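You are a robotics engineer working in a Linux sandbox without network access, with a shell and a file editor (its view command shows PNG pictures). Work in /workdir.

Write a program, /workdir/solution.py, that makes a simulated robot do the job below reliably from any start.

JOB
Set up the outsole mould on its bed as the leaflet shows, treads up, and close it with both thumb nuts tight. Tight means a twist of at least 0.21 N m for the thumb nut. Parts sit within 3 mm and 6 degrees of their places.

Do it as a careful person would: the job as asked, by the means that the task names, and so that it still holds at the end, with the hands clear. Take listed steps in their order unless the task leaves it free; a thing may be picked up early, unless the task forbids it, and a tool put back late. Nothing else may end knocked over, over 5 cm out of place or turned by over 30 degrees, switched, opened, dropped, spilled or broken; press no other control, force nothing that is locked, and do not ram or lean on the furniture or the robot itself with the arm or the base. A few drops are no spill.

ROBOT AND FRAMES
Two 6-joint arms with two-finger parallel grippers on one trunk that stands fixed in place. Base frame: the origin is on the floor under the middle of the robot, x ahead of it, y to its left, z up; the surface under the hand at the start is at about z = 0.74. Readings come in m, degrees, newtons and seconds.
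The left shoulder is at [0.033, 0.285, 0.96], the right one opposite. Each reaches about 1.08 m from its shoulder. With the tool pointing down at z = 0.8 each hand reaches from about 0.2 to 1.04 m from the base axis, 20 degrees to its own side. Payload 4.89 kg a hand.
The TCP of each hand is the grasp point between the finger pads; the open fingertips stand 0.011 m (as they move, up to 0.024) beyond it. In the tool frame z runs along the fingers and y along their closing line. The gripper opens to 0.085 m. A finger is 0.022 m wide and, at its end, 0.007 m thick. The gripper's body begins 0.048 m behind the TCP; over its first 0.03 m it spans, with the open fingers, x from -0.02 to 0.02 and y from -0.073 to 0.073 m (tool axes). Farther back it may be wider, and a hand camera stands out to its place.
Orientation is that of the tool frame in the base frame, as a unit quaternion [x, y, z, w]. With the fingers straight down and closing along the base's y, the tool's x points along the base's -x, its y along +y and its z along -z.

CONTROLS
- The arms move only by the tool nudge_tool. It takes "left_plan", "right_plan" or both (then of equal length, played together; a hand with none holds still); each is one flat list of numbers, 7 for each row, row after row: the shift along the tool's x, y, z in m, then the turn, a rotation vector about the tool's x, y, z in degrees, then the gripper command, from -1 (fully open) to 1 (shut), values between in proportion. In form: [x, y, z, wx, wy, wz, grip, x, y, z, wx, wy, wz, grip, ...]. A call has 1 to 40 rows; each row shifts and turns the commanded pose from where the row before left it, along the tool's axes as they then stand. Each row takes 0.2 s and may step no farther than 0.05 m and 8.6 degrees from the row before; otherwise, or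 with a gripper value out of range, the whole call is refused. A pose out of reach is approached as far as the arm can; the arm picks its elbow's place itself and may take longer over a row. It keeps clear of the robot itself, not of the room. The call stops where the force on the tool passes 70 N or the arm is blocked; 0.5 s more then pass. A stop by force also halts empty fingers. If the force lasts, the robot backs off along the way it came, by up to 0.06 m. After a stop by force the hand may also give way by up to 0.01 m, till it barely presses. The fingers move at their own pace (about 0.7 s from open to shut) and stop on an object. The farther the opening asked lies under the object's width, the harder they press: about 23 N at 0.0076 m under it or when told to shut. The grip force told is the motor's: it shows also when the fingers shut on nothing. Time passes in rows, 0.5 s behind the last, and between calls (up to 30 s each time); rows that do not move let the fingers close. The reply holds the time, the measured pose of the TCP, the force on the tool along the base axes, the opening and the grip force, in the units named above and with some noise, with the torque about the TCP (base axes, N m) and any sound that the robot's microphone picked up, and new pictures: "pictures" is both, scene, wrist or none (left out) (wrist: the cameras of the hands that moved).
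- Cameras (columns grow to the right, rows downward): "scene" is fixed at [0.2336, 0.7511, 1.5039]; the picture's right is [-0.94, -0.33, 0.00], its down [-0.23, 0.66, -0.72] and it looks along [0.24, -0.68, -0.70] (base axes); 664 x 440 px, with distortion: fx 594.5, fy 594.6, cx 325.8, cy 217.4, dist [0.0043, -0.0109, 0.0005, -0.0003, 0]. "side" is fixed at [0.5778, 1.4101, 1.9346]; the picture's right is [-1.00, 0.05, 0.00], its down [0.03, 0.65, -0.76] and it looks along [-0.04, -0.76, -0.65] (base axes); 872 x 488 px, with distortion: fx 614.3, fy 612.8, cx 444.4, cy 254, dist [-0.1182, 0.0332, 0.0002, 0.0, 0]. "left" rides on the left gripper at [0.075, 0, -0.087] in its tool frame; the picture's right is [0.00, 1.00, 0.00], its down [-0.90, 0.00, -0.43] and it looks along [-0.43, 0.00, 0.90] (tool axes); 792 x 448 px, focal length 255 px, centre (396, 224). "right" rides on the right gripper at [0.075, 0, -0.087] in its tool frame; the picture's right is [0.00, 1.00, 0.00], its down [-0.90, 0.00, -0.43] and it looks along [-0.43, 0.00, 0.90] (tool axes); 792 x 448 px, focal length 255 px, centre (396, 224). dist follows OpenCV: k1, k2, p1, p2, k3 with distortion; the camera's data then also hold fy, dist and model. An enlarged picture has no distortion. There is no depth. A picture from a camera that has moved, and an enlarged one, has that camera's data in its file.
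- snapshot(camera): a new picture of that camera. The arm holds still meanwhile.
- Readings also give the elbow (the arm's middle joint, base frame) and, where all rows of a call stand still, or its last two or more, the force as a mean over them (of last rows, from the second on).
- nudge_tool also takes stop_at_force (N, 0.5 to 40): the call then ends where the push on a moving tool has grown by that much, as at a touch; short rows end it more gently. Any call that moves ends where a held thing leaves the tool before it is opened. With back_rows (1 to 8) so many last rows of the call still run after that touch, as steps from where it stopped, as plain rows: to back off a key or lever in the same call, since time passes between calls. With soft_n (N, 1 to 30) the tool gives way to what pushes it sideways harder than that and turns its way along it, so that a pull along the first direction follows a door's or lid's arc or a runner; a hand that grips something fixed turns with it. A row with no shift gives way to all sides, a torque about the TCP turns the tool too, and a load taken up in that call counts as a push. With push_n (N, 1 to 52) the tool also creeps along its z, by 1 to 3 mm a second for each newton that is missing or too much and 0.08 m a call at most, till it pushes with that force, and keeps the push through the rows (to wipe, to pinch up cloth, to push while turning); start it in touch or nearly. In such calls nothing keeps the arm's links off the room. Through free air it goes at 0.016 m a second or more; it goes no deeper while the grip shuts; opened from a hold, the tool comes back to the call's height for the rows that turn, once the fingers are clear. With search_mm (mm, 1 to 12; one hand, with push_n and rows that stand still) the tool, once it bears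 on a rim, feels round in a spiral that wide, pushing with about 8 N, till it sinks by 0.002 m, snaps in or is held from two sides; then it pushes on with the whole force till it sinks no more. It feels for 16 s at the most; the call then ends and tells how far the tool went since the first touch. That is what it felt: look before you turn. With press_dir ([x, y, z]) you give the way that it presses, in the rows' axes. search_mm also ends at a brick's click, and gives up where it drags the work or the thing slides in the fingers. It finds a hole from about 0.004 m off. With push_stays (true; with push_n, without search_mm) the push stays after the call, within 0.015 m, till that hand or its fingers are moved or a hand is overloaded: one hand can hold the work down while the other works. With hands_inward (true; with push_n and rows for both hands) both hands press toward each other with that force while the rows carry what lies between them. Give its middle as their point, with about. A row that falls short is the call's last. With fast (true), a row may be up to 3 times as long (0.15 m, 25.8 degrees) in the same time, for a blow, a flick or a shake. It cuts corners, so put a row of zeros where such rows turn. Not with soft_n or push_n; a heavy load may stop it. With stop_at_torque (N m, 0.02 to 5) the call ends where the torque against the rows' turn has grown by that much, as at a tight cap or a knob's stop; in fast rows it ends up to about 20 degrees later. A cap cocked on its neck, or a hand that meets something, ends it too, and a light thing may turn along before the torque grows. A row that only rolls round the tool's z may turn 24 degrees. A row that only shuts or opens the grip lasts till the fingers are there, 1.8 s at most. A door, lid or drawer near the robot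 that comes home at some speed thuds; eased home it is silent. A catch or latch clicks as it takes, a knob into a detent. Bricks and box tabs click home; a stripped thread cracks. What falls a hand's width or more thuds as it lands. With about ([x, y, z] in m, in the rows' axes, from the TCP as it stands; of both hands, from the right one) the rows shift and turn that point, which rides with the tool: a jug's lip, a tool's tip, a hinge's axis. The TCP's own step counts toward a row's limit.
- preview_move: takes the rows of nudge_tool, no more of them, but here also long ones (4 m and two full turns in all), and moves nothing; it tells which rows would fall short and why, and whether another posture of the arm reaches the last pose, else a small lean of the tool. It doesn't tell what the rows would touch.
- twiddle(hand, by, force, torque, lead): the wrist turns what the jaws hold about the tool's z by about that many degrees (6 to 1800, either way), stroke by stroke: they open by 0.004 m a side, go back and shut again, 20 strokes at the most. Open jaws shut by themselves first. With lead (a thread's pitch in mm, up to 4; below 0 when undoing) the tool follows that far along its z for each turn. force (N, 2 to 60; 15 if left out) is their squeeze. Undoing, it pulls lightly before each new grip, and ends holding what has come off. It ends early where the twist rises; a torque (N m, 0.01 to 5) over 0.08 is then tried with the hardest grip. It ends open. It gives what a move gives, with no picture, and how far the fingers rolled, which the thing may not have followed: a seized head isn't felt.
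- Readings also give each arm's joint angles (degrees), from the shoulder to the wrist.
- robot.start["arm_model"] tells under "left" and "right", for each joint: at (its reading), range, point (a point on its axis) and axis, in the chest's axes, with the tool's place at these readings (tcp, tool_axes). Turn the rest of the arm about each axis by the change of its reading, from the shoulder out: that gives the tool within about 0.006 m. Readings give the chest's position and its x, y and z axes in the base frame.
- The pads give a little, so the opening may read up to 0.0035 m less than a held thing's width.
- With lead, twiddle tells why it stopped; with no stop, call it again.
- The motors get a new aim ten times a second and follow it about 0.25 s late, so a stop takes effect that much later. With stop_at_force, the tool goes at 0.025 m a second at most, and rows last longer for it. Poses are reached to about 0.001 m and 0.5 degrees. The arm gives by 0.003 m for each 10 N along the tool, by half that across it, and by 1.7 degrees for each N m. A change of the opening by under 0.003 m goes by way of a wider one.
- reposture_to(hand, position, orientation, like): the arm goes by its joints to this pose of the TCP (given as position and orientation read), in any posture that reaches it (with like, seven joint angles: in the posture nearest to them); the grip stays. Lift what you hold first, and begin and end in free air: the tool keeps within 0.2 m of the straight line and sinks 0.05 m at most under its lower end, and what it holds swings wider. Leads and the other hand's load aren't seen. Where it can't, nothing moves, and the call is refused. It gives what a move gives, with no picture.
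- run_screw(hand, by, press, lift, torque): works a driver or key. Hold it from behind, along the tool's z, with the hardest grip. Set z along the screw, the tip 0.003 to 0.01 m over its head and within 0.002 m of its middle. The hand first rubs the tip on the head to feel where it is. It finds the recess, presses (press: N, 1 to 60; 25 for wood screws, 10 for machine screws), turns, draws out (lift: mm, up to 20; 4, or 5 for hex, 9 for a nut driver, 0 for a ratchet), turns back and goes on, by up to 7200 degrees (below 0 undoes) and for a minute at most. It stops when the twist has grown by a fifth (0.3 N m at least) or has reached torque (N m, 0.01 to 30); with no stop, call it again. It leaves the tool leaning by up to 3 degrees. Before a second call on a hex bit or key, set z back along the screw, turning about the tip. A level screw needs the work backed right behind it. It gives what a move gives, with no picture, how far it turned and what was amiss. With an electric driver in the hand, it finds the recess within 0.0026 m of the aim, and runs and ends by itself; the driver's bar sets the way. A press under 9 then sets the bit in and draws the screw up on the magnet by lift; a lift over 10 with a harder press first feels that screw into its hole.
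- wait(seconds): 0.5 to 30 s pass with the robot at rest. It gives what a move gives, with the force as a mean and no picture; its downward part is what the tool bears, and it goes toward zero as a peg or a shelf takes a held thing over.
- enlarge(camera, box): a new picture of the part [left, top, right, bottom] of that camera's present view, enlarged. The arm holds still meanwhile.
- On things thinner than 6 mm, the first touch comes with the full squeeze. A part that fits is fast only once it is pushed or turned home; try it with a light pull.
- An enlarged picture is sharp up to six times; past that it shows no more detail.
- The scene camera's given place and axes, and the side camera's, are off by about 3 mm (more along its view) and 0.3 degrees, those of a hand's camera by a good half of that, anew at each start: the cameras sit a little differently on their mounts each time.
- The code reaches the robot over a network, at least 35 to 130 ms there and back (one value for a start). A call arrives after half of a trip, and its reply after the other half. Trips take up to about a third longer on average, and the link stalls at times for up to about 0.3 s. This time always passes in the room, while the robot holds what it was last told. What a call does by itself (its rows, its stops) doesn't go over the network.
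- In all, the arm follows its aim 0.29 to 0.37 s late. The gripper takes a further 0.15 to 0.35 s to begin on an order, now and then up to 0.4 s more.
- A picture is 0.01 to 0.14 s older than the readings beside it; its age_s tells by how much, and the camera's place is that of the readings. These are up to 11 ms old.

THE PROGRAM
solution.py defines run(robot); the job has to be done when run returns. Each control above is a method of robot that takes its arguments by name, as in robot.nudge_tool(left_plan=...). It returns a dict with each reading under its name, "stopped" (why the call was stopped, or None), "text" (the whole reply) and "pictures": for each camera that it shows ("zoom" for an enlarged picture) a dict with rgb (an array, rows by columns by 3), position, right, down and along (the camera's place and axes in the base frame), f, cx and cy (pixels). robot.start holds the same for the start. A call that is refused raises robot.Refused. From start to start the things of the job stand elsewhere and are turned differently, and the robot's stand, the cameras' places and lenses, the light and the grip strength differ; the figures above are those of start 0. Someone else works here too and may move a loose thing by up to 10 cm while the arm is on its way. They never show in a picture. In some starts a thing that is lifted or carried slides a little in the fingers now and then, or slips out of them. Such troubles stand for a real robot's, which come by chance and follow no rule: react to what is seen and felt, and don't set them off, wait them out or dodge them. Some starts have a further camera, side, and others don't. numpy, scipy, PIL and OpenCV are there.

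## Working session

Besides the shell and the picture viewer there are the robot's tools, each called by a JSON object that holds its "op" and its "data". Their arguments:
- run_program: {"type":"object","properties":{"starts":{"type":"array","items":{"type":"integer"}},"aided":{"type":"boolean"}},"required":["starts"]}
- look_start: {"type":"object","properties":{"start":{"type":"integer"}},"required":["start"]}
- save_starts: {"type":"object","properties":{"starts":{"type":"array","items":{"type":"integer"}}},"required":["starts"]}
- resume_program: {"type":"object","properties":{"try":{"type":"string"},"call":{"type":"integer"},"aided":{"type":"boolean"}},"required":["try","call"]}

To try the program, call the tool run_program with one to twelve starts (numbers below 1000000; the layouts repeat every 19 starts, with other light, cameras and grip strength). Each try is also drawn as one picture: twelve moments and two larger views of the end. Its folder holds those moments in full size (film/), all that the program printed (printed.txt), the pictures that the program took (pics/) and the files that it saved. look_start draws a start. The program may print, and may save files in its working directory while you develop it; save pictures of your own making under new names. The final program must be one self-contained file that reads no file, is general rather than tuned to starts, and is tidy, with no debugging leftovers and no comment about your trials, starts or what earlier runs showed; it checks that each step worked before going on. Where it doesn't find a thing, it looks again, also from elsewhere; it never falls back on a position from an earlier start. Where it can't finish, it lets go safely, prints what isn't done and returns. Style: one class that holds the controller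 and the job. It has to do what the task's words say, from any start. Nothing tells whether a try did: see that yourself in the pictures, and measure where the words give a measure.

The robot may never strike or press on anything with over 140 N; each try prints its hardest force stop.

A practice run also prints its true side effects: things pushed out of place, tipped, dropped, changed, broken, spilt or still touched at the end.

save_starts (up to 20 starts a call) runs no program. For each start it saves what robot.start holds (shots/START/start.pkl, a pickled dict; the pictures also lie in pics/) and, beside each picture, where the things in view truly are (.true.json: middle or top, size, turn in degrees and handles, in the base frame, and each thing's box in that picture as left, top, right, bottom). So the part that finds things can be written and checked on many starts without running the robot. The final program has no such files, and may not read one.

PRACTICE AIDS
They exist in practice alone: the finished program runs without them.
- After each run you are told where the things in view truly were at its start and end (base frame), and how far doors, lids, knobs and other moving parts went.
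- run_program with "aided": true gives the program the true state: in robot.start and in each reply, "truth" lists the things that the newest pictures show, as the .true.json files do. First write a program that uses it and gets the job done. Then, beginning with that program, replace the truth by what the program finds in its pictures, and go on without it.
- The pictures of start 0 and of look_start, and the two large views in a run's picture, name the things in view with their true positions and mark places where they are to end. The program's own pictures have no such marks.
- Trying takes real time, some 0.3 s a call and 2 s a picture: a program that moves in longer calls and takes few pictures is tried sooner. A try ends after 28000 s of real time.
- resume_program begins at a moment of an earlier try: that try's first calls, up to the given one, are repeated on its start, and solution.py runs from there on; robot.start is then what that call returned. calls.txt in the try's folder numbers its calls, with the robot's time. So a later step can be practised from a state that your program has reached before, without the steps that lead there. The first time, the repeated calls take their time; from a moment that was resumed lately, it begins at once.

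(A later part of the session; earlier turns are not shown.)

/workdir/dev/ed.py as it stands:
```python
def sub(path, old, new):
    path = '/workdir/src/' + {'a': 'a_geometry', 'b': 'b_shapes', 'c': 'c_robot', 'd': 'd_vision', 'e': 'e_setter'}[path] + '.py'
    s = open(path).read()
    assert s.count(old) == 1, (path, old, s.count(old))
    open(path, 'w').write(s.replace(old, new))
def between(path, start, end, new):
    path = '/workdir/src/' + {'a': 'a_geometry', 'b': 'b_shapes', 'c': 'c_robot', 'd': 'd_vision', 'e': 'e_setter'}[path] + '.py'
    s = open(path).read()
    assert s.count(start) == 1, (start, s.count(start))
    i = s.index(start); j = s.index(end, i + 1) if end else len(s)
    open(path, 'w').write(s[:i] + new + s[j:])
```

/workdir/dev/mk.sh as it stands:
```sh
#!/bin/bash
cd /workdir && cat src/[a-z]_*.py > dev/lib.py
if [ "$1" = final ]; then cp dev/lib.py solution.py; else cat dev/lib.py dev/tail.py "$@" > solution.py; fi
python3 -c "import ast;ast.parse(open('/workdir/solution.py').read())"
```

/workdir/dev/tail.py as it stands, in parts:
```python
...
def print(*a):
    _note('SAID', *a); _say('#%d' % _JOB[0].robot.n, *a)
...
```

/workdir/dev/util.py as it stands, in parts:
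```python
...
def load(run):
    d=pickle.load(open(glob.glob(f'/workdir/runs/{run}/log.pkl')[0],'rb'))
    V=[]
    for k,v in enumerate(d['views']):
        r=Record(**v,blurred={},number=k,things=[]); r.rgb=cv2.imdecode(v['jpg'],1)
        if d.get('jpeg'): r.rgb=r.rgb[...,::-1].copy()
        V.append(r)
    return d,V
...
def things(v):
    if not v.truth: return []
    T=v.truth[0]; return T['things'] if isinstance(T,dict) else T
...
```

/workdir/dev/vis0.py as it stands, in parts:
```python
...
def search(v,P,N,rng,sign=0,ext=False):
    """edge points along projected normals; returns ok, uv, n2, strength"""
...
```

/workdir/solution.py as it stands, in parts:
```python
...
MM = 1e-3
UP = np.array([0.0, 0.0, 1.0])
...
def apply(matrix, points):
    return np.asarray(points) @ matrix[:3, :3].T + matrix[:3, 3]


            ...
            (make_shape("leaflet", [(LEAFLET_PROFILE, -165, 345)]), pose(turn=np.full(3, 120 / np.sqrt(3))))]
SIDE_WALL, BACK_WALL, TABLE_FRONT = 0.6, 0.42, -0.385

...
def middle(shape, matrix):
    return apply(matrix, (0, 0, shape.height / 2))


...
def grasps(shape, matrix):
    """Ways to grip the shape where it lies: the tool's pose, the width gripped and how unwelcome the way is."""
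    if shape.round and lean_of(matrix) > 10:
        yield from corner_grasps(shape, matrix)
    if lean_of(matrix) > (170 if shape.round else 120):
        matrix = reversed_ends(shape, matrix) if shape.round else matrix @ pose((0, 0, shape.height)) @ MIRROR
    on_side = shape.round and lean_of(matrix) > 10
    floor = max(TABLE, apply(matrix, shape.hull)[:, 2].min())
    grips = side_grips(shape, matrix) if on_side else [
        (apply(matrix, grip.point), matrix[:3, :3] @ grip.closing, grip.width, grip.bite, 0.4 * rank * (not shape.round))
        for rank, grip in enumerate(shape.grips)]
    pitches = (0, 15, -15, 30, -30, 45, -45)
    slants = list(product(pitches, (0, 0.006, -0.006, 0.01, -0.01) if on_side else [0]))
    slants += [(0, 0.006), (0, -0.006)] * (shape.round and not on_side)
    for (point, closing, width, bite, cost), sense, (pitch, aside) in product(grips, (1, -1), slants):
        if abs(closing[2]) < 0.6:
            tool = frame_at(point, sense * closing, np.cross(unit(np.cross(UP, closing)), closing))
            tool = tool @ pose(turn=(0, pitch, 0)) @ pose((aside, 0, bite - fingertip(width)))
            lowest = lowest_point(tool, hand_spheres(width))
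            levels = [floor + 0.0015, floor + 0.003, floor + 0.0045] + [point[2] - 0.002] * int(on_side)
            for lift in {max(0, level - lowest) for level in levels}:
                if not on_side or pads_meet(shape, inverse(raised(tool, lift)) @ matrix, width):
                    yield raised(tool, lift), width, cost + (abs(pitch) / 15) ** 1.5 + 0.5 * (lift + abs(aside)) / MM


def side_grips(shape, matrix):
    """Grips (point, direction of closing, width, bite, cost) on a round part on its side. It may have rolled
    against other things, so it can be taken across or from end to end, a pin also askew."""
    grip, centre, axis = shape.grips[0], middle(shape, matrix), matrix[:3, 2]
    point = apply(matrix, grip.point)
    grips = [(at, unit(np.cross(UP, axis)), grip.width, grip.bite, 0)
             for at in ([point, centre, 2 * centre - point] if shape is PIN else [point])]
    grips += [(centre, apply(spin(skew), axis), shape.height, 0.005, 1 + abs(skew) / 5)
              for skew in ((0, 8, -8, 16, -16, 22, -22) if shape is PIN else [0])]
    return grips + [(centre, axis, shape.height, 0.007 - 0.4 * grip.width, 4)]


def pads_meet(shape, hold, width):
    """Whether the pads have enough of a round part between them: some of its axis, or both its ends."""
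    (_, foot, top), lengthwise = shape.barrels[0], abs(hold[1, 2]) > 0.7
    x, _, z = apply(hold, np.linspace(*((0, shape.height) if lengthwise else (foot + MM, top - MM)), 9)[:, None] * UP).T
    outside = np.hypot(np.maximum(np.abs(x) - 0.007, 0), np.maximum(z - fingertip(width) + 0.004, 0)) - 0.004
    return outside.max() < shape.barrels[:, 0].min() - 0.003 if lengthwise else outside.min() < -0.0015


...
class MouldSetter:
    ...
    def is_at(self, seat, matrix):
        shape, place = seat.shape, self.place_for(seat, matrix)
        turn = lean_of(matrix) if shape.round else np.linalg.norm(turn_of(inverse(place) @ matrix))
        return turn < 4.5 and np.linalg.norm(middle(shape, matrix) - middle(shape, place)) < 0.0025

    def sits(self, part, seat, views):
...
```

```bash
cd /workdir; show(){ grep -v "joints allow" runs/$1/log.txt | grep -B$3 -m1 "SAID.*$2" | cut -c1-230; echo; }; show 019_start148 "not between" 8; show 019_start151 "not between" 7; grep -h "HOLD" runs/01[789]_start*/log.txt | awk '{print}' | python3 -c "
import sys,re,collections
d=collections.defaultdict(list)
for l in sys.stdin:
    m=re.search(r'HOLD (.*?) \[(.*?)\]',l); d[m[1]].append(float(m[2].split()[1]))
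for k,v in d.items(): print(k,len(v),sorted(v)[:4])
"; grep -h "SITS" runs/01[789]_start*/log.txt | python3 -c "
import sys,re,collections,numpy as np
d=collections.defaultdict(list)
for l in sys.stdin:
    m=re.search(r'SITS (.*?) ([\d.]+) \[(.*?)\] \[(.*?)\]',l); d[m[1]].append((float(m[2]),np.linalg.norm(np.array(m[3].split(),float)[:2]),np.linalg.norm(np.array(m[4].split(),float))))
for k,v in d.items(): v=np.array(v); print(k,len(v),np.sort(v[:,0])[:4],np.sort(v[:,1])[-3:].round(1),np.sort(v[:,2])[-3:].round(1))
"
```

```text
       pick {part=guide pin<[ 391.8 -293.5  745.2] [ 65.9  88.6 104.5]> hand=right width=0.0119 hold=<[16.   0.  45.3] [-106.7   -0.    45. ]> cost=6.3499}
        reach {part=guide pin<[ 391.8 -293.5  745.2] [ 65.9  88.6 104.5]> hand=right width=0.0119 hold=<[16.   0.  45.3] [-106.7   -0.    45. ]> cost=6.3499}
         #438 t=899 nudge r 16  -> <[ 428.6 -270.   844.6] [ 33.4 -24.6  37. ]> w=28.4 g=0 F=[-0.33, -0.08, 0.24] T=[-0.01, -0.01, -0.02] 
         #439 view169
         #440 t=904 nudge r 20 {'stop_at_force': 4} -> <[ 429.3 -269.2  766.3] [ 33.4 -24.5  37.1]> w=28.4 g=0 F=[-0.02, 0.23, 0.15] T=[-0.01, -0.03, -0.01] 
        SEEN guide pin 0.92 <[ 392.1 -293.2  745.2] [ 66.   88.6 104.5]>
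        #441 t=905 nudge r 2  -> <[ 429.2 -269.3  766.3] [ 33.4 -24.6  37. ]> w=0.0 g=18 F=[-0.03, 0.28, -0.04] T=[0.01, 0.01, 0.02] 
        #442 t=907 nudge r 2  -> <[ 429.3 -269.3  766.3] [ 33.4 -24.6  37. ]> w=28.1 g=0 F=[0.02, 0.03, -0.06] T=[0.02, 0.04, 0.0] 
   SAID Looking again: the guide pin is not between the fingers.

        reach {part=size button<[709.8 -57.8 740. ] [-0. -0. -0.]> hand=right width=0.0150 hold=<[-0.   0.  35.5] [-0.  0. -0.]> cost=5.0045}
         #208 t=467 nudge r 16  -> <[710.  -57.4 847.4] [ 0.   0.  -0.2]> w=30.9 g=0 F=[0.14, 0.13, 0.09] T=[0.0, 0.0, -0.04] 
         #209 view79
         #210 t=472 nudge r 19 {'stop_at_force': 4} -> <[710.6 -58.2 775.7] [ 0.  -0.2  0.3]> w=30.9 g=0 F=[0.07, -0.13, -0.1] T=[0.02, 0.01, -0.01] 
        SEEN size button 0.94 <[709.7 -57.8 740. ] [-0. -0. -0.]>
        #211 t=473 nudge r 2  -> <[710.5 -58.2 775.7] [ 0.  -0.2  0.3]> w=0.0 g=28 F=[0.07, -0.07, -0.2] T=[0.0, 0.02, 0.01] 
        #212 t=475 nudge r 2  -> <[710.5 -58.2 775.7] [ 0.  -0.2  0.3]> w=30.9 g=0 F=[-0.04, 0.02, 0.29] T=[0.02, -0.01, 0.03] 
   SAID Looking again: the size button is not between the fingers.

heel insert 63 [0.73, 0.75, 0.77, 0.8]
toe insert 69 [0.62, 0.64, 0.65, 0.65]
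arch insert 93 [0.7, 0.72, 0.73, 0.73]
size button 59 [0.69, 0.73, 0.81, 0.83]
guide pin 179 [0.63, 0.67, 0.72, 0.73]
blue side ring 39 [0.75, 0.76, 0.76, 0.76]
yellow side ring 43 [0.74, 0.76, 0.76, 0.77]
lid 43 [0.63, 0.64, 0.65, 0.68]
sprue bush 52 [0.75, 0.93, 0.94, 0.95]
thumb nut 85 [0.84, 0.85, 0.87, 0.88]
heel insert 46 [0.89 0.89 0.89 0.89] [0.9 1.  1.1] [0.6 0.7 0.9]
toe insert 46 [0.86 0.87 0.9  0.91] [0.8 0.9 0.9] [0.9 0.9 1.1]
arch insert 46 [0.92 0.92 0.93 0.94] [1.3 1.4 1.4] [1. 1. 1.]
size button 46 [0.55 0.56 0.56 0.56] [1.4 1.7 2.2] [1.1 1.2 1.3]
guide pin 184 [0.   0.   0.62 0.66] [1.1 1.2 1.2] [1.3 1.3 1.5]
blue side ring 44 [0.82 0.83 0.86 0.86] [1.  1.1 1.1] [0.6 0.6 0.6]
yellow side ring 44 [0.89 0.9  0.9  0.9 ] [1.  1.  1.1] [0.7 0.8 1.5]
lid 19 [0.74 0.78 0.79 0.79] [1.3 1.4 1.4] [0.7 0.9 1. ]
sprue bush 37 [0.94 0.94 0.94 0.95] [1.3 1.8 2.4] [0.5 0.5 0.6]
thumb nut 115 [0.78 0.79 0.81 0.81] [0.5 0.5 0.6] [1.  1.1 1.2]
```

```bash
cd /workdir; grep "SITS sprue\|SITS size" runs/01[789]_start*/log.txt | python3 -c "
import sys,re,numpy as np
for l in sys.stdin:
    m=re.search(r'SITS (.*?) ([\d.]+) \[(.*?)\] \[(.*?)\]',l); v=np.array(m[3].split(),float)
    if np.linalg.norm(v)>1.75: print(l[5:110].strip())
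"; grep "SITS lid\|SITS sprue" runs/019_start151/log.txt runs/017_start130/log.txt | cut -c1-120; cd dev; cat > t49.py <<'E'
from util import *
d,V=load('019_start148')
for v in V:
    if 436<v.call<480:
        c=[(t['centre'],t['yaw'],t['tilt']) for t in things(v) if t['name']=='guide pin' and t['tilt']>10]
        if c: print(v.call,c)
E
PYTHONPATH=.:$PYTHONPATH python3 t49.py | uniq -f1
```

```text
017_start127/log.txt:      SITS size button 0.62 [-0.04 -0.75  1.84] [-0.15 -0.55 -0.  ]
017_start133/log.txt:     SITS sprue bush 0.94 [-1.02  1.52 -0.36] [ 0.26 -0.02  0.  ]
017_start136/log.txt:     SITS size button 0.68 [ 0.01 -1.34  1.14] [-0.31 -0.4   0.  ]
018_start131/log.txt:      SITS size button 0.57 [ 1.99 -0.93  0.19] [0.05 0.33 0.  ]
018_start141/log.txt:      SITS size button 0.55 [ 0.04 -1.07  1.71] [-0.16 -0.21 -0.  ]
019_start147/log.txt:      SITS sprue bush 0.98 [-1.29 -2.05 -0.1 ] [-0.06 -0.29 -0.  ]
runs/019_start151/log.txt:      SITS lid 0.86 [-0.22  1.15 -0.36] [ 0.94 -0.01 -0.02]
runs/019_start151/log.txt:      SITS sprue bush 0.97 [-0.38 -0.12 -0.17] [-0.23 -0.33  0.  ]
runs/019_start151/log.txt:     SITS sprue bush 0.95 [-0.32  0.    0.23] [ 0.28 -0.56 -0.  ]
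runs/017_start130/log.txt:      SITS lid 0.78 [0.71 1.06 0.09] [ 0.17 -0.13 -0.12]
runs/017_start130/log.txt:      SITS sprue bush 0.97 [-0.32  0.1  -0.27] [-0.29 -0.07 -0.  ]
runs/017_start130/log.txt:     SITS sprue bush 0.97 [0.08 0.33 0.16] [-0.22 -0.27  0.  ]
437 [([0.411, -0.281, 0.746], 123.0, 90), ([0.704, 0.023, 0.746], -21.0, 90)]
446 [([0.491, -0.27, 0.746], 122.0, 90), ([0.704, 0.023, 0.746], -21.0, 90)]
```

```bash
cd /workdir/dev; cat > e56.py <<'E'
from ed import *
sub('e','''        return turn < 4.5 and np.linalg.norm(middle(shape, matrix) - middle(shape, place)) < 0.0025
''','''        x, y, z = middle(shape, matrix) - middle(shape, place)
        return turn < 4.5 and np.hypot(x, y) < 0.003 and abs(z) < 0.0025
''')
sub('c','''    grips = side_grips(shape, matrix) if on_side else [
        (apply(matrix, grip.point), matrix[:3, :3] @ grip.closing, grip.width, grip.bite, 0.4 * rank * (not shape.round))
        for rank, grip in enumerate(shape.grips)]
''','''    grips = side_grips(shape, matrix) if on_side else top_grips(shape, matrix)
''')
sub('c','''def side_grips(shape, matrix):
    """Grips (point, direction of closing, width, bite, cost) on a round part on its side. It may have rolled
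    against other things, so it can be taken across or from end to end, a pin also askew."""
''','''def top_grips(shape, matrix):
    """The shape's own grips, each as point, direction of closing, width, bite and cost."""
    return [(apply(matrix, grip.point), matrix[:3, :3] @ grip.closing, grip.width, grip.bite,
             0.4 * rank * (not shape.round)) for rank, grip in enumerate(shape.grips)]


def side_grips(shape, matrix):
    """Grips on a round part on its side. It may have rolled against other things, so it can be taken across
    or from end to end, a pin also askew."""
''')
sub('c','''    x, _, z = apply(hold, np.linspace(*((0, shape.height) if lengthwise else (foot + MM, top - MM)), 9)[:, None] * UP).T
''','''    heights = np.array([0, shape.height]) if lengthwise else np.linspace(foot + MM, top - MM, 9)
    x, _, z = apply(hold, heights[:, None] * UP).T
''')
sub('b','SIDE_WALL, BACK_WALL, TABLE_FRONT = 0.6, 0.42, -0.385','SIDE_WALL, BACK_WALL = 0.6, 0.42')
E
export PYTHONPATH=.:$PYTHONPATH; python3 e56.py; ./mk.sh final; awk 'length>120{print FILENAME": "FNR}' ../solution.py; python3 - <<'E'
import ast,re,collections
s=open('/workdir/solution.py').read(); t=ast.parse(s)
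names=collections.Counter(re.findall(r'[A-Za-z_]\w*',s))
defs=[n.name for n in ast.walk(t) if isinstance(n,(ast.FunctionDef,ast.ClassDef))]+[x.id for n in t.body if isinstance(n,ast.Assign) for tg in n.targets for x in ast.walk(tg) if isinstance(x,ast.Name)]+[a.asname or a.name for n in t.body if isinstance(n,(ast.Import,ast.ImportFrom)) for a in n.names]
print([d for d in defs if names[d]<2]); print(len(s.split('\n')))
E
./mk.sh; timeout 200 python3 t45.py 3 100 | tail -12
```

```text
['__init__']
1509
SUM guide pin bed 4 0 0
SUM guide pin leaflet 2 0 0
SUM size button bed 1 0 0
SUM size button pin rack 3 0 0
SUM sprue bush bed 3 0 0
SUM sprue bush leaflet 0 1 0
SUM thumb nut bed 1 0 0
SUM thumb nut pin rack 1 0 0
```

{"op": "run_program", "data": {"starts": [154,155,156,157,158,159,160,161,162,163], "aided": true}}

```text
start 154: the program ran to its end; ended at 1646 s after 612 calls; force stops 0; side effects: none; picture: runs/020_start154/film.png
truly, at the start (base frame, m): heel tread insert middle [0.755, -0.278, 0.748], turned -148.0 degrees; arch tread insert middle [0.746, -0.452, 0.748], turned -103.0 degrees; toe tread insert middle [0.518, -0.415, 0.748], turned 153.0 degrees; size button middle [0.612, -0.308, 0.75], turned -113.0 degrees; guide pin middle [0.527, -0.135, 0.763], turned -7.0 degrees; guide pin middle [0.487, -0.009, 0.763], turned -175.0 degrees; guide pin middle [0.524, 0.05, 0.763], turned -49.0 degrees; guide pin middle [0.502, -0.196, 0.763], turned -165.0 degrees; side ring middle [0.407, 0.287, 0.75], turned -98.0 degrees; side ring middle [0.761, 0.198, 0.75], turned -91.0 degrees; mould lid middle [0.908, 0.353, 0.757], turned 76.0 degrees; sprue bush middle [0.754, -0.17, 0.749], turned 76.0 degrees; thumb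 nut middle [0.543, -0.334, 0.748], turned -7.0 degrees; thumb nut middle [0.405, -0.091, 0.748], turned -39.0 degrees; trial outsole middle [0.916, -0.389, 0.744], turned -4.0 degrees; leaflet middle [0.92, -0.072, 0.873], turned -92.0 degrees
truly, at the end (base frame, m): heel tread insert middle [0.62, 0.056, 0.767], turned -91.0 degrees; arch tread insert middle [0.62, 0.0, 0.767], turned -89.0 degrees; toe tread insert middle [0.621, -0.055, 0.767], turned -90.0 degrees; size button middle [0.62, 0.001, 0.769], turned -81.0 degrees; guide pin middle [0.573, 0.078, 0.776], turned -22.0 degrees; guide pin middle [0.667, 0.078, 0.776], turned -173.0 degrees; guide pin middle [0.667, -0.078, 0.776], turned -79.0 degrees; guide pin middle [0.573, -0.078, 0.776], turned 47.0 degrees; side ring middle [0.589, 0.001, 0.775], turned -90.0 degrees; side ring middle [0.651, -0.001, 0.775], turned -90.0 degrees; mould lid middle [0.62, 0.0, 0.801], turned -90.0 degrees; sprue bush middle [0.621, 0.059, 0.795], turned 91.0 degrees; thumb nut middle [0.62, -0.118, 0.8], turned -50.0 degrees; thumb nut middle [0.62, 0.118, 0.8], turned -65.0 degrees; heel pod middle [0.545, 0.58, 0.747], turned -90.0 degrees; heel pod middle [0.55, 0.64, 0.747], turned -90.0 degrees
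#72 Looking again: the heel insert is not between the fingers.
#145 Looking again: the toe insert slipped out of the fingers.
#239 Looking again: the arch insert does not go down into its place.
#347 Looking again: the guide pin slipped out of the fingers.
#612 The mould is set up and closed.

start 155: the program ran to its end; ended at 1239 s after 433 calls; force stops 0; side effects: none; picture: runs/020_start155/film.png
truly, at the start (base frame, m): heel tread insert middle [0.775, 0.038, 0.748], turned -109.0 degrees; arch tread insert middle [0.538, -0.219, 0.748], turned 9.0 degrees; toe tread insert middle [0.743, -0.303, 0.748], turned 45.0 degrees; size button middle [0.614, -0.231, 0.75], turned -83.0 degrees; guide pin middle [0.799, -0.422, 0.763], turned 157.0 degrees; guide pin middle [0.733, -0.13, 0.763], turned -120.0 degrees; guide pin middle [0.697, -0.474, 0.763], turned 17.0 degrees; guide pin middle [0.768, -0.233, 0.763], turned -69.0 degrees; side ring middle [0.457, 0.195, 0.75], turned 144.0 degrees; side ring middle [0.697, 0.279, 0.75], turned -103.0 degrees; mould lid middle [0.839, 0.324, 0.757], turned -90.0 degrees; sprue bush middle [0.509, -0.147, 0.749], turned -67.0 degrees; thumb nut middle [0.44, -0.058, 0.748], turned -61.0 degrees; thumb nut middle [0.504, -0.5, 0.748], turned 97.0 degrees
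truly, at the end (base frame, m): heel tread insert middle [0.62, 0.056, 0.767], turned -90.0 degrees; arch tread insert middle [0.62, 0.002, 0.767], turned -90.0 degrees; toe tread insert middle [0.621, -0.055, 0.767], turned -90.0 degrees; size button middle [0.62, 0.001, 0.769], turned -49.0 degrees; guide pin middle [0.573, 0.078, 0.776], turned -80.0 degrees; guide pin middle [0.667, 0.078, 0.776], turned -104.0 degrees; guide pin middle [0.573, -0.078, 0.776], turned 106.0 degrees; guide pin middle [0.667, -0.078, 0.776], turned -107.0 degrees; side ring middle [0.589, 0.0, 0.775], turned -90.0 degrees; side ring middle [0.651, 0.0, 0.775], turned -90.0 degrees; mould lid middle [0.62, 0.0, 0.801], turned -90.0 degrees; sprue bush middle [0.62, 0.06, 0.795], turned -50.0 degrees; thumb nut middle [0.62, 0.118, 0.8], turned -83.0 degrees; thumb nut middle [0.62, -0.118, 0.8], turned 135.0 degrees; heel pod middle [0.545, 0.58, 0.747], turned -90.0 degrees; heel pod middle [0.55, 0.64, 0.747], turned -90.0 degrees
#71 Looking again: the heel insert is not between the fingers.
#433 The mould is set up and closed.

start 156: the program ran to its end; ended at 1226 s after 428 calls; force stops 0; side effects: none; picture: runs/020_start156/film.png
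truly, at the start (base frame, m): heel tread insert middle [0.615, -0.045, 0.748], turned 104.0 degrees; arch tread insert middle [0.543, -0.288, 0.748], turned 11.0 degrees; toe tread insert middle [0.729, -0.378, 0.748], turned -120.0 degrees; size button middle [0.871, -0.041, 0.75], turned 5.0 degrees; guide pin middle [0.876, -0.335, 0.763], turned -14.0 degrees; guide pin middle [0.895, -0.133, 0.763], turned 39.0 degrees; guide pin middle [0.668, -0.273, 0.763], turned 164.0 degrees; guide pin middle [0.859, -0.48, 0.763], turned 83.0 degrees; side ring middle [0.588, 0.264, 0.75], turned -156.0 degrees; side ring middle [0.796, 0.306, 0.75], turned -99.0 degrees; mould lid middle [1.016, 0.357, 0.757], turned 38.0 degrees; sprue bush middle [0.613, -0.258, 0.749], turned -66.0 degrees; thumb nut middle [0.627, -0.404, 0.748], turned 162.0 degrees; thumb nut middle [0.702, -0.499, 0.748], turned 138.0 degrees
truly, at the end (base frame, m): heel tread insert middle [0.77, 0.056, 0.767], turned -90.0 degrees; arch tread insert middle [0.771, 0.001, 0.767], turned -90.0 degrees; toe tread insert middle [0.771, -0.055, 0.767], turned -90.0 degrees; size button middle [0.771, 0.002, 0.769], turned 3.0 degrees; guide pin middle [0.817, -0.078, 0.776], turned -44.0 degrees; guide pin middle [0.723, 0.078, 0.776], turned 35.0 degrees; guide pin middle [0.817, 0.078, 0.776], turned -167.0 degrees; guide pin middle [0.723, -0.078, 0.776], turned -170.0 degrees; side ring middle [0.739, 0.001, 0.775], turned -90.0 degrees; side ring middle [0.801, 0.001, 0.775], turned -90.0 degrees; mould lid middle [0.77, 0.001, 0.801], turned -90.0 degrees; sprue bush middle [0.769, 0.061, 0.795], turned -36.0 degrees; thumb nut middle [0.77, 0.118, 0.8], turned -148.0 degrees; thumb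 nut middle [0.77, -0.118, 0.8], turned 166.0 degrees
#201 Looking again: the fingers met something on their way to the blue side ring.
#428 The mould is set up and closed.

start 157: the program ran to its end; ended at 1835 s after 746 calls; force stops 0; side effects: none; picture: runs/020_start157/film.png
truly, at the start (base frame, m): heel tread insert middle [0.467, -0.078, 0.748], turned 160.0 degrees; arch tread insert middle [0.483, -0.511, 0.748], turned 21.0 degrees; toe tread insert middle [0.37, -0.19, 0.748], turned -58.0 degrees; size button middle [0.722, -0.384, 0.75], turned -171.0 degrees; guide pin middle [0.639, -0.322, 0.763], turned 19.0 degrees; guide pin middle [0.69, -0.209, 0.763], turned 89.0 degrees; guide pin middle [0.785, -0.396, 0.763], turned 4.0 degrees; guide pin middle [0.785, -0.267, 0.763], turned -74.0 degrees; side ring middle [0.385, 0.293, 0.75], turned -66.0 degrees; side ring middle [0.607, 0.233, 0.75], turned 92.0 degrees; mould lid middle [0.834, 0.262, 0.757], turned 46.0 degrees; sprue bush middle [0.726, -0.343, 0.749], turned 98.0 degrees; thumb nut middle [0.512, -0.181, 0.748], turned -107.0 degrees; thumb nut middle [0.547, -0.331, 0.748], turned -65.0 degrees; leaflet middle [0.913, -0.118, 0.873], turned -90.0 degrees
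truly, at the end (base frame, m): heel tread insert middle [0.62, 0.006, 0.767], turned -90.0 degrees; arch tread insert middle [0.621, -0.048, 0.767], turned -90.0 degrees; toe tread insert middle [0.621, -0.105, 0.767], turned -90.0 degrees; size button middle [0.621, -0.048, 0.769], turned -90.0 degrees; guide pin middle [0.667, -0.128, 0.776], turned -12.0 degrees; guide pin middle [0.573, 0.028, 0.776], turned 14.0 degrees; guide pin middle [0.667, 0.028, 0.776], turned 4.0 degrees; guide pin middle [0.573, -0.128, 0.776], turned -108.0 degrees; side ring middle [0.589, -0.05, 0.775], turned -90.0 degrees; side ring middle [0.651, -0.05, 0.775], turned -90.0 degrees; mould lid middle [0.621, -0.05, 0.801], turned -90.0 degrees; sprue bush middle [0.621, 0.01, 0.795], turned 129.0 degrees; thumb nut middle [0.62, 0.068, 0.8], turned -148.0 degrees; thumb nut middle [0.62, -0.168, 0.8], turned -27.0 degrees; heel pod middle [0.545, 0.53, 0.747], turned -90.0 degrees; heel pod middle [0.55, 0.59, 0.747], turned -90.0 degrees
#138 Looking again: the size button slipped out of the fingers.
#210 Looking again: the guide pin slipped out of the fingers.
#314 Looking again: the guide pin slipped out of the fingers.
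#379 Looking again: the guide pin slipped out of the fingers.
#575 Looking again: the thumb nut slipped out of the fingers.
#628 Looking again: the thumb nut slipped out of the fingers.
#746 The mould is set up and closed.

start 158: the program ran to its end; ended at 1455 s after 561 calls; force stops 0; side effects: none; picture: runs/020_start158/film.png
truly, at the start (base frame, m): heel tread insert middle [0.822, -0.475, 0.748], turned 84.0 degrees; arch tread insert middle [0.508, -0.23, 0.748], turned -88.0 degrees; toe tread insert middle [0.526, -0.128, 0.748], turned 134.0 degrees; size button middle [0.672, -0.21, 0.75], turned -97.0 degrees; guide pin middle [0.769, -0.039, 0.763], turned 7.0 degrees; guide pin middle [0.846, -0.125, 0.763], turned -42.0 degrees; guide pin middle [0.769, -0.009, 0.763], turned 9.0 degrees; guide pin middle [0.587, -0.305, 0.763], turned 145.0 degrees; side ring middle [0.5, 0.246, 0.75], turned -80.0 degrees; side ring middle [0.695, 0.317, 0.75], turned -108.0 degrees; mould lid middle [0.897, 0.322, 0.757], turned -110.0 degrees; sprue bush middle [0.782, -0.177, 0.749], turned -49.0 degrees; thumb nut middle [0.761, 0.107, 0.748], turned -178.0 degrees; thumb nut middle [0.636, -0.335, 0.748], turned 124.0 degrees
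truly, at the end (base frame, m): heel tread insert middle [0.67, 0.055, 0.767], turned -90.0 degrees; arch tread insert middle [0.671, 0.0, 0.767], turned -90.0 degrees; toe tread insert middle [0.671, -0.055, 0.767], turned -90.0 degrees; size button middle [0.67, 0.0, 0.769], turned -120.0 degrees; guide pin middle [0.623, 0.078, 0.776], turned 11.0 degrees; guide pin middle [0.623, -0.078, 0.776], turned -34.0 degrees; guide pin middle [0.716, -0.078, 0.776], turned -62.0 degrees; guide pin middle [0.716, 0.078, 0.776], turned 170.0 degrees; side ring middle [0.639, 0.0, 0.775], turned -90.0 degrees; side ring middle [0.701, 0.0, 0.775], turned -90.0 degrees; mould lid middle [0.669, 0.001, 0.801], turned -90.0 degrees; sprue bush middle [0.669, 0.061, 0.795], turned -32.0 degrees; thumb nut middle [0.67, -0.118, 0.8], turned 120.0 degrees; thumb nut middle [0.67, 0.118, 0.8], turned 93.0 degrees; heel pod middle [0.595, 0.58, 0.747], turned -90.0 degrees; heel pod middle [0.6, 0.64, 0.747], turned -90.0 degrees
#138 Looking again: the size button is not between the fingers.
#193 Looking again: the size button slipped out of the fingers.
#407 Looking again: the sprue bush does not sit in its place.
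#561 The mould is set up and closed.

start 159: the program ran to its end; ended at 1135 s after 381 calls; force stops 0; side effects: none; picture: runs/020_start159/film.png
truly, at the start (base frame, m): heel tread insert middle [0.583, 0.073, 0.748], turned -15.0 degrees; arch tread insert middle [0.731, -0.277, 0.748], turned 73.0 degrees; toe tread insert middle [0.659, -0.037, 0.748], turned -47.0 degrees; size button middle [0.631, -0.422, 0.75], turned -122.0 degrees; guide pin middle [0.588, -0.272, 0.763], turned -44.0 degrees; guide pin middle [0.869, -0.022, 0.763], turned -78.0 degrees; guide pin middle [0.661, -0.155, 0.763], turned 109.0 degrees; guide pin middle [0.883, -0.289, 0.763], turned 129.0 degrees; side ring middle [0.532, 0.363, 0.75], turned -102.0 degrees; side ring middle [0.699, 0.228, 0.75], turned -117.0 degrees; mould lid middle [1.0, 0.378, 0.757], turned 130.0 degrees; sprue bush middle [0.934, -0.161, 0.749], turned 16.0 degrees; thumb nut middle [0.601, -0.159, 0.748], turned 64.0 degrees; thumb nut middle [0.888, -0.354, 0.748], turned -126.0 degrees
truly, at the end (base frame, m): heel tread insert middle [0.77, 0.055, 0.767], turned -90.0 degrees; arch tread insert middle [0.771, 0.0, 0.767], turned -90.0 degrees; toe tread insert middle [0.771, -0.055, 0.767], turned -90.0 degrees; size button middle [0.77, 0.001, 0.769], turned -79.0 degrees; guide pin middle [0.723, 0.078, 0.776], turned -32.0 degrees; guide pin middle [0.724, -0.078, 0.776], turned -61.0 degrees; guide pin middle [0.817, 0.079, 0.776], turned 124.0 degrees; guide pin middle [0.818, -0.077, 0.776], turned 100.0 degrees; side ring middle [0.739, 0.0, 0.775], turned -90.0 degrees; side ring middle [0.802, 0.0, 0.775], turned -90.0 degrees; mould lid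 middle [0.771, 0.001, 0.801], turned -90.0 degrees; sprue bush middle [0.771, 0.062, 0.795], turned 31.0 degrees; thumb nut middle [0.77, 0.118, 0.8], turned 31.0 degrees; thumb nut middle [0.77, -0.118, 0.8], turned -143.0 degrees
#381 The mould is set up and closed.

start 160: the program ran to its end; ended at 1423 s after 615 calls; force stops 0; side effects: none; picture: runs/020_start160/film.png
truly, at the start (base frame, m): heel tread insert middle [0.415, -0.462, 0.748], turned 31.0 degrees; arch tread insert middle [0.703, -0.098, 0.748], turned 140.0 degrees; toe tread insert middle [0.644, -0.507, 0.748], turned 72.0 degrees; size button middle [0.469, -0.194, 0.75], turned -131.0 degrees; guide pin middle [0.463, -0.244, 0.763], turned -159.0 degrees; guide pin middle [0.445, 0.023, 0.763], turned -105.0 degrees; guide pin middle [0.56, -0.188, 0.763], turned -137.0 degrees; guide pin middle [0.561, -0.249, 0.763], turned 20.0 degrees; side ring middle [0.445, 0.18, 0.75], turned 2.0 degrees; side ring middle [0.658, 0.376, 0.75], turned -92.0 degrees; mould lid middle [0.807, 0.359, 0.757], turned 106.0 degrees; sprue bush middle [0.343, -0.071, 0.749], turned 54.0 degrees; thumb nut middle [0.415, -0.031, 0.748], turned -19.0 degrees; thumb nut middle [0.69, -0.278, 0.748], turned 90.0 degrees; leaflet middle [0.879, -0.08, 0.873], turned -89.0 degrees
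truly, at the end (base frame, m): heel tread insert middle [0.57, 0.055, 0.767], turned -90.0 degrees; arch tread insert middle [0.751, -0.147, 0.748], turned 0.0 degrees; toe tread insert middle [0.571, -0.055, 0.767], turned -90.0 degrees; size button middle [0.469, -0.194, 0.75], turned -131.0 degrees; guide pin middle [0.463, -0.244, 0.763], turned -159.0 degrees; guide pin middle [0.445, 0.023, 0.763], turned -105.0 degrees; guide pin middle [0.56, -0.188, 0.763], turned -137.0 degrees; guide pin middle [0.561, -0.249, 0.763], turned 20.0 degrees; side ring middle [0.445, 0.18, 0.75], turned 2.0 degrees; side ring middle [0.658, 0.376, 0.75], turned -92.0 degrees; mould lid middle [0.807, 0.359, 0.757], turned 106.0 degrees; sprue bush middle [0.343, -0.071, 0.749], turned 54.0 degrees; thumb nut middle [0.415, -0.031, 0.748], turned -19.0 degrees; thumb nut middle [0.69, -0.278, 0.748], turned 90.0 degrees; heel pod middle [0.495, 0.58, 0.747], turned -90.0 degrees; light module middle [0.565, 0.565, 0.747], turned -82.0 degrees
#136 Looking again: the arch insert slipped out of the fingers.
#218 Looking again: the arch insert was not found.
#299 Looking again: the arch insert was not found.
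#373 Looking again: the arch insert was not found.
#453 Looking again: the arch insert was not found.
#533 Looking again: the arch insert was not found.
#613 Stopping: the arch insert was not found.
#615 Not done: the arch insert is not in its place; the size button is not in its place; the guide pin is not in its place; the guide pin is not in its place; the guide pin is not in its place; the guide pin is not in its place; the blue side ring is not in its place; the yellow side ring is not in its place; the lid is not in its place; the sprue bush is not in its place; the thumb nut is not in its place; the thumb nut is not in its place; the thumb nuts are not tight.

start 161: the program ran to its end; ended at 1241 s after 441 calls; force stops 0; side effects: none; picture: runs/020_start161/film.png
truly, at the start (base frame, m): heel tread insert middle [0.472, -0.145, 0.748], turned -55.0 degrees; arch tread insert middle [0.633, -0.25, 0.748], turned -62.0 degrees; toe tread insert middle [0.466, -0.305, 0.748], turned -119.0 degrees; size button middle [0.587, -0.357, 0.75], turned -121.0 degrees; guide pin middle [0.795, -0.075, 0.763], turned 52.0 degrees; guide pin middle [0.824, -0.162, 0.763], turned -147.0 degrees; guide pin middle [0.853, -0.37, 0.763], turned -18.0 degrees; guide pin middle [0.778, -0.208, 0.763], turned -120.0 degrees; side ring middle [0.576, 0.412, 0.75], turned -38.0 degrees; side ring middle [0.755, 0.314, 0.75], turned 77.0 degrees; mould lid middle [0.956, 0.31, 0.757], turned 112.0 degrees; sprue bush middle [0.558, -0.23, 0.749], turned 151.0 degrees; thumb nut middle [0.66, -0.481, 0.748], turned 87.0 degrees; thumb nut middle [0.771, -0.321, 0.748], turned 88.0 degrees
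truly, at the end (base frame, m): heel tread insert middle [0.67, 0.056, 0.767], turned -90.0 degrees; arch tread insert middle [0.67, 0.001, 0.767], turned -90.0 degrees; toe tread insert middle [0.671, -0.055, 0.767], turned -90.0 degrees; size button middle [0.67, 0.001, 0.769], turned -71.0 degrees; guide pin middle [0.717, 0.078, 0.776], turned 67.0 degrees; guide pin middle [0.717, -0.078, 0.776], turned -177.0 degrees; guide pin middle [0.623, -0.078, 0.776], turned -47.0 degrees; guide pin middle [0.623, 0.078, 0.776], turned -120.0 degrees; side ring middle [0.638, 0.0, 0.775], turned -90.0 degrees; side ring middle [0.701, 0.0, 0.775], turned -90.0 degrees; mould lid middle [0.67, 0.0, 0.801], turned -90.0 degrees; sprue bush middle [0.67, 0.06, 0.795], turned -180.0 degrees; thumb nut middle [0.67, -0.118, 0.8], turned 101.0 degrees; thumb nut middle [0.67, 0.118, 0.8], turned 97.0 degrees; heel pod middle [0.595, 0.58, 0.747], turned -90.0 degrees; heel pod middle [0.6, 0.64, 0.747], turned -90.0 degrees
#71 Looking again: the heel insert is not between the fingers.
#441 The mould is set up and closed.

start 162: the program ran to its end; ended at 1481 s after 541 calls; force stops 0; side effects: none; picture: runs/020_start162/film.png
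truly, at the start (base frame, m): heel tread insert middle [0.749, 0.078, 0.748], turned 148.0 degrees; arch tread insert middle [0.399, -0.068, 0.748], turned -48.0 degrees; toe tread insert middle [0.721, -0.454, 0.748], turned 151.0 degrees; size button middle [0.544, -0.407, 0.75], turned -128.0 degrees; guide pin middle [0.643, 0.166, 0.763], turned -172.0 degrees; guide pin middle [0.496, -0.377, 0.763], turned 29.0 degrees; guide pin middle [0.482, -0.172, 0.763], turned 138.0 degrees; guide pin middle [0.742, -0.235, 0.763], turned 79.0 degrees; side ring middle [0.364, 0.19, 0.75], turned 130.0 degrees; side ring middle [0.558, 0.256, 0.75], turned -84.0 degrees; mould lid middle [0.792, 0.278, 0.757], turned -172.0 degrees; sprue bush middle [0.527, -0.303, 0.749], turned -174.0 degrees; thumb nut middle [0.53, -0.128, 0.748], turned 13.0 degrees; thumb nut middle [0.76, -0.282, 0.748], turned 62.0 degrees; trial outsole middle [0.916, -0.389, 0.744], turned -4.0 degrees
truly, at the end (base frame, m): heel tread insert middle [0.621, 0.055, 0.767], turned -90.0 degrees; arch tread insert middle [0.621, 0.001, 0.767], turned -90.0 degrees; toe tread insert middle [0.621, -0.055, 0.767], turned -90.0 degrees; size button middle [0.621, 0.001, 0.769], turned -83.0 degrees; guide pin middle [0.573, 0.078, 0.776], turned 158.0 degrees; guide pin middle [0.573, -0.078, 0.776], turned 59.0 degrees; guide pin middle [0.667, 0.078, 0.776], turned 153.0 degrees; guide pin middle [0.667, -0.078, 0.776], turned 49.0 degrees; side ring middle [0.59, 0.0, 0.775], turned -90.0 degrees; side ring middle [0.652, 0.001, 0.775], turned -90.0 degrees; mould lid middle [0.62, 0.0, 0.801], turned -90.0 degrees; sprue bush middle [0.62, 0.06, 0.795], turned -144.0 degrees; thumb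 nut middle [0.62, -0.118, 0.8], turned -2.0 degrees; thumb nut middle [0.62, 0.118, 0.8], turned 38.0 degrees; heel pod middle [0.545, 0.58, 0.747], turned -90.0 degrees; heel pod middle [0.55, 0.64, 0.747], turned -90.0 degrees
#119 Looking again: the arch insert slipped out of the fingers.
#173 Looking again: the arch insert slipped out of the fingers.
#225 Looking again: the arch insert slipped out of the fingers.
#541 The mould is set up and closed.

start 163: the program ran to its end; ended at 1209 s after 401 calls; force stops 0; side effects: none; picture: runs/020_start163/film.png
truly, at the start (base frame, m): heel tread insert middle [0.477, -0.286, 0.748], turned 69.0 degrees; arch tread insert middle [0.48, -0.452, 0.748], turned -57.0 degrees; toe tread insert middle [0.358, -0.394, 0.748], turned -57.0 degrees; size button middle [0.399, -0.259, 0.75], turned 180.0 degrees; guide pin middle [0.369, -0.1, 0.763], turned -142.0 degrees; guide pin middle [0.539, -0.273, 0.763], turned -147.0 degrees; guide pin middle [0.711, -0.328, 0.763], turned -120.0 degrees; guide pin middle [0.644, -0.31, 0.763], turned -156.0 degrees; side ring middle [0.492, 0.318, 0.75], turned -91.0 degrees; side ring middle [0.625, 0.252, 0.75], turned -89.0 degrees; mould lid middle [0.825, 0.258, 0.757], turned -14.0 degrees; sprue bush middle [0.41, -0.06, 0.749], turned 93.0 degrees; thumb nut middle [0.692, -0.059, 0.748], turned -118.0 degrees; thumb nut middle [0.562, -0.172, 0.748], turned 71.0 degrees; trial outsole middle [0.865, -0.389, 0.744], turned -4.0 degrees
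truly, at the end (base frame, m): heel tread insert middle [0.569, 0.056, 0.767], turned -90.0 degrees; arch tread insert middle [0.571, 0.001, 0.767], turned -90.0 degrees; toe tread insert middle [0.571, -0.055, 0.767], turned -90.0 degrees; size button middle [0.571, 0.0, 0.769], turned -150.0 degrees; guide pin middle [0.617, 0.078, 0.776], turned -143.0 degrees; guide pin middle [0.617, -0.078, 0.776], turned -177.0 degrees; guide pin middle [0.523, 0.078, 0.776], turned -121.0 degrees; guide pin middle [0.523, -0.078, 0.776], turned -126.0 degrees; side ring middle [0.539, 0.0, 0.775], turned -90.0 degrees; side ring middle [0.601, 0.0, 0.775], turned -90.0 degrees; mould lid middle [0.57, 0.001, 0.801], turned -90.0 degrees; sprue bush middle [0.57, 0.06, 0.795], turned 108.0 degrees; thumb nut middle [0.57, 0.118, 0.8], turned -160.0 degrees; thumb nut middle [0.57, -0.118, 0.8], turned 93.0 degrees; heel pod middle [0.495, 0.58, 0.747], turned -90.0 degrees; light module middle [0.565, 0.565, 0.747], turned -82.0 degrees
#401 The mould is set up and closed.
```

```bash
cd /workdir/dev; export PYTHONPATH=.:$PYTHONPATH; sed -i '/^close=hv\[6:9\]/,$d' t47.py; python3 t47.py 020_start160 136 | cut -c1-420
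```

```text
[0.751, -0.147, 0.748] 0.0 180 16 21
True [ 752. -147.  748.] 0 -> [ 751. -146.  748.] 3 0.00 True True 0.36
True [ 752. -146.  748.] 180 -> [ 751. -146.  747.] 177 0.00 True True 0.83
[('0.34', array([570., -52., 776.])), ('0.31', array([573., -56., 779.])), ('0.29', array([570., -60., 783.])), ('0.29', array([571., -54., 784.])), ('0.28', array([571., -59., 779.])), ('0.28', array([569.,  59., 776.])), ('0.28', array([571., -54., 782.])), ('0.28', array([572., -49., 780.]))]
```

View /tmp/a.png

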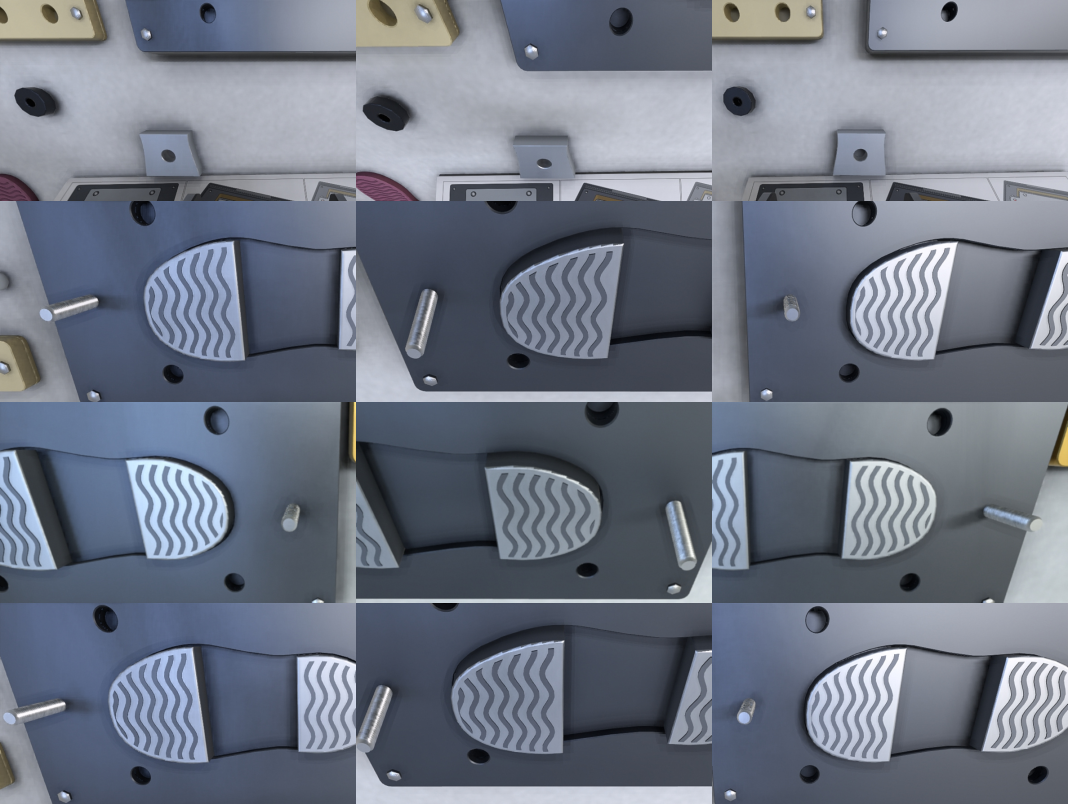

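```bash
cd /workdir; wc -l src/*.py; grep -n "LEAFLET" src/*.py; cat dev/mk.sh
```

```text
   77 src/a_geometry.py
  273 src/b_shapes.py
  186 src/c_robot.py
  299 src/d_vision.py
  673 src/e_setter.py
 1508 total
src/b_shapes.py:200:LEAFLET_PROFILE = np.array([(190, 0), (410, 0), (410, 275), (360, 275), (190, 35)], float)
src/b_shapes.py:203:            (make_shape("leaflet", [(LEAFLET_PROFILE, -165, 345)]), pose(turn=np.full(3, 120 / np.sqrt(3))))]
#!/bin/bash
cd /workdir && cat src/[a-z]_*.py > dev/lib.py
if [ "$1" = final ]; then cp dev/lib.py solution.py; else cat dev/lib.py dev/tail.py "$@" > solution.py; fi
python3 -c "import ast;ast.parse(open('/workdir/solution.py').read())"
```

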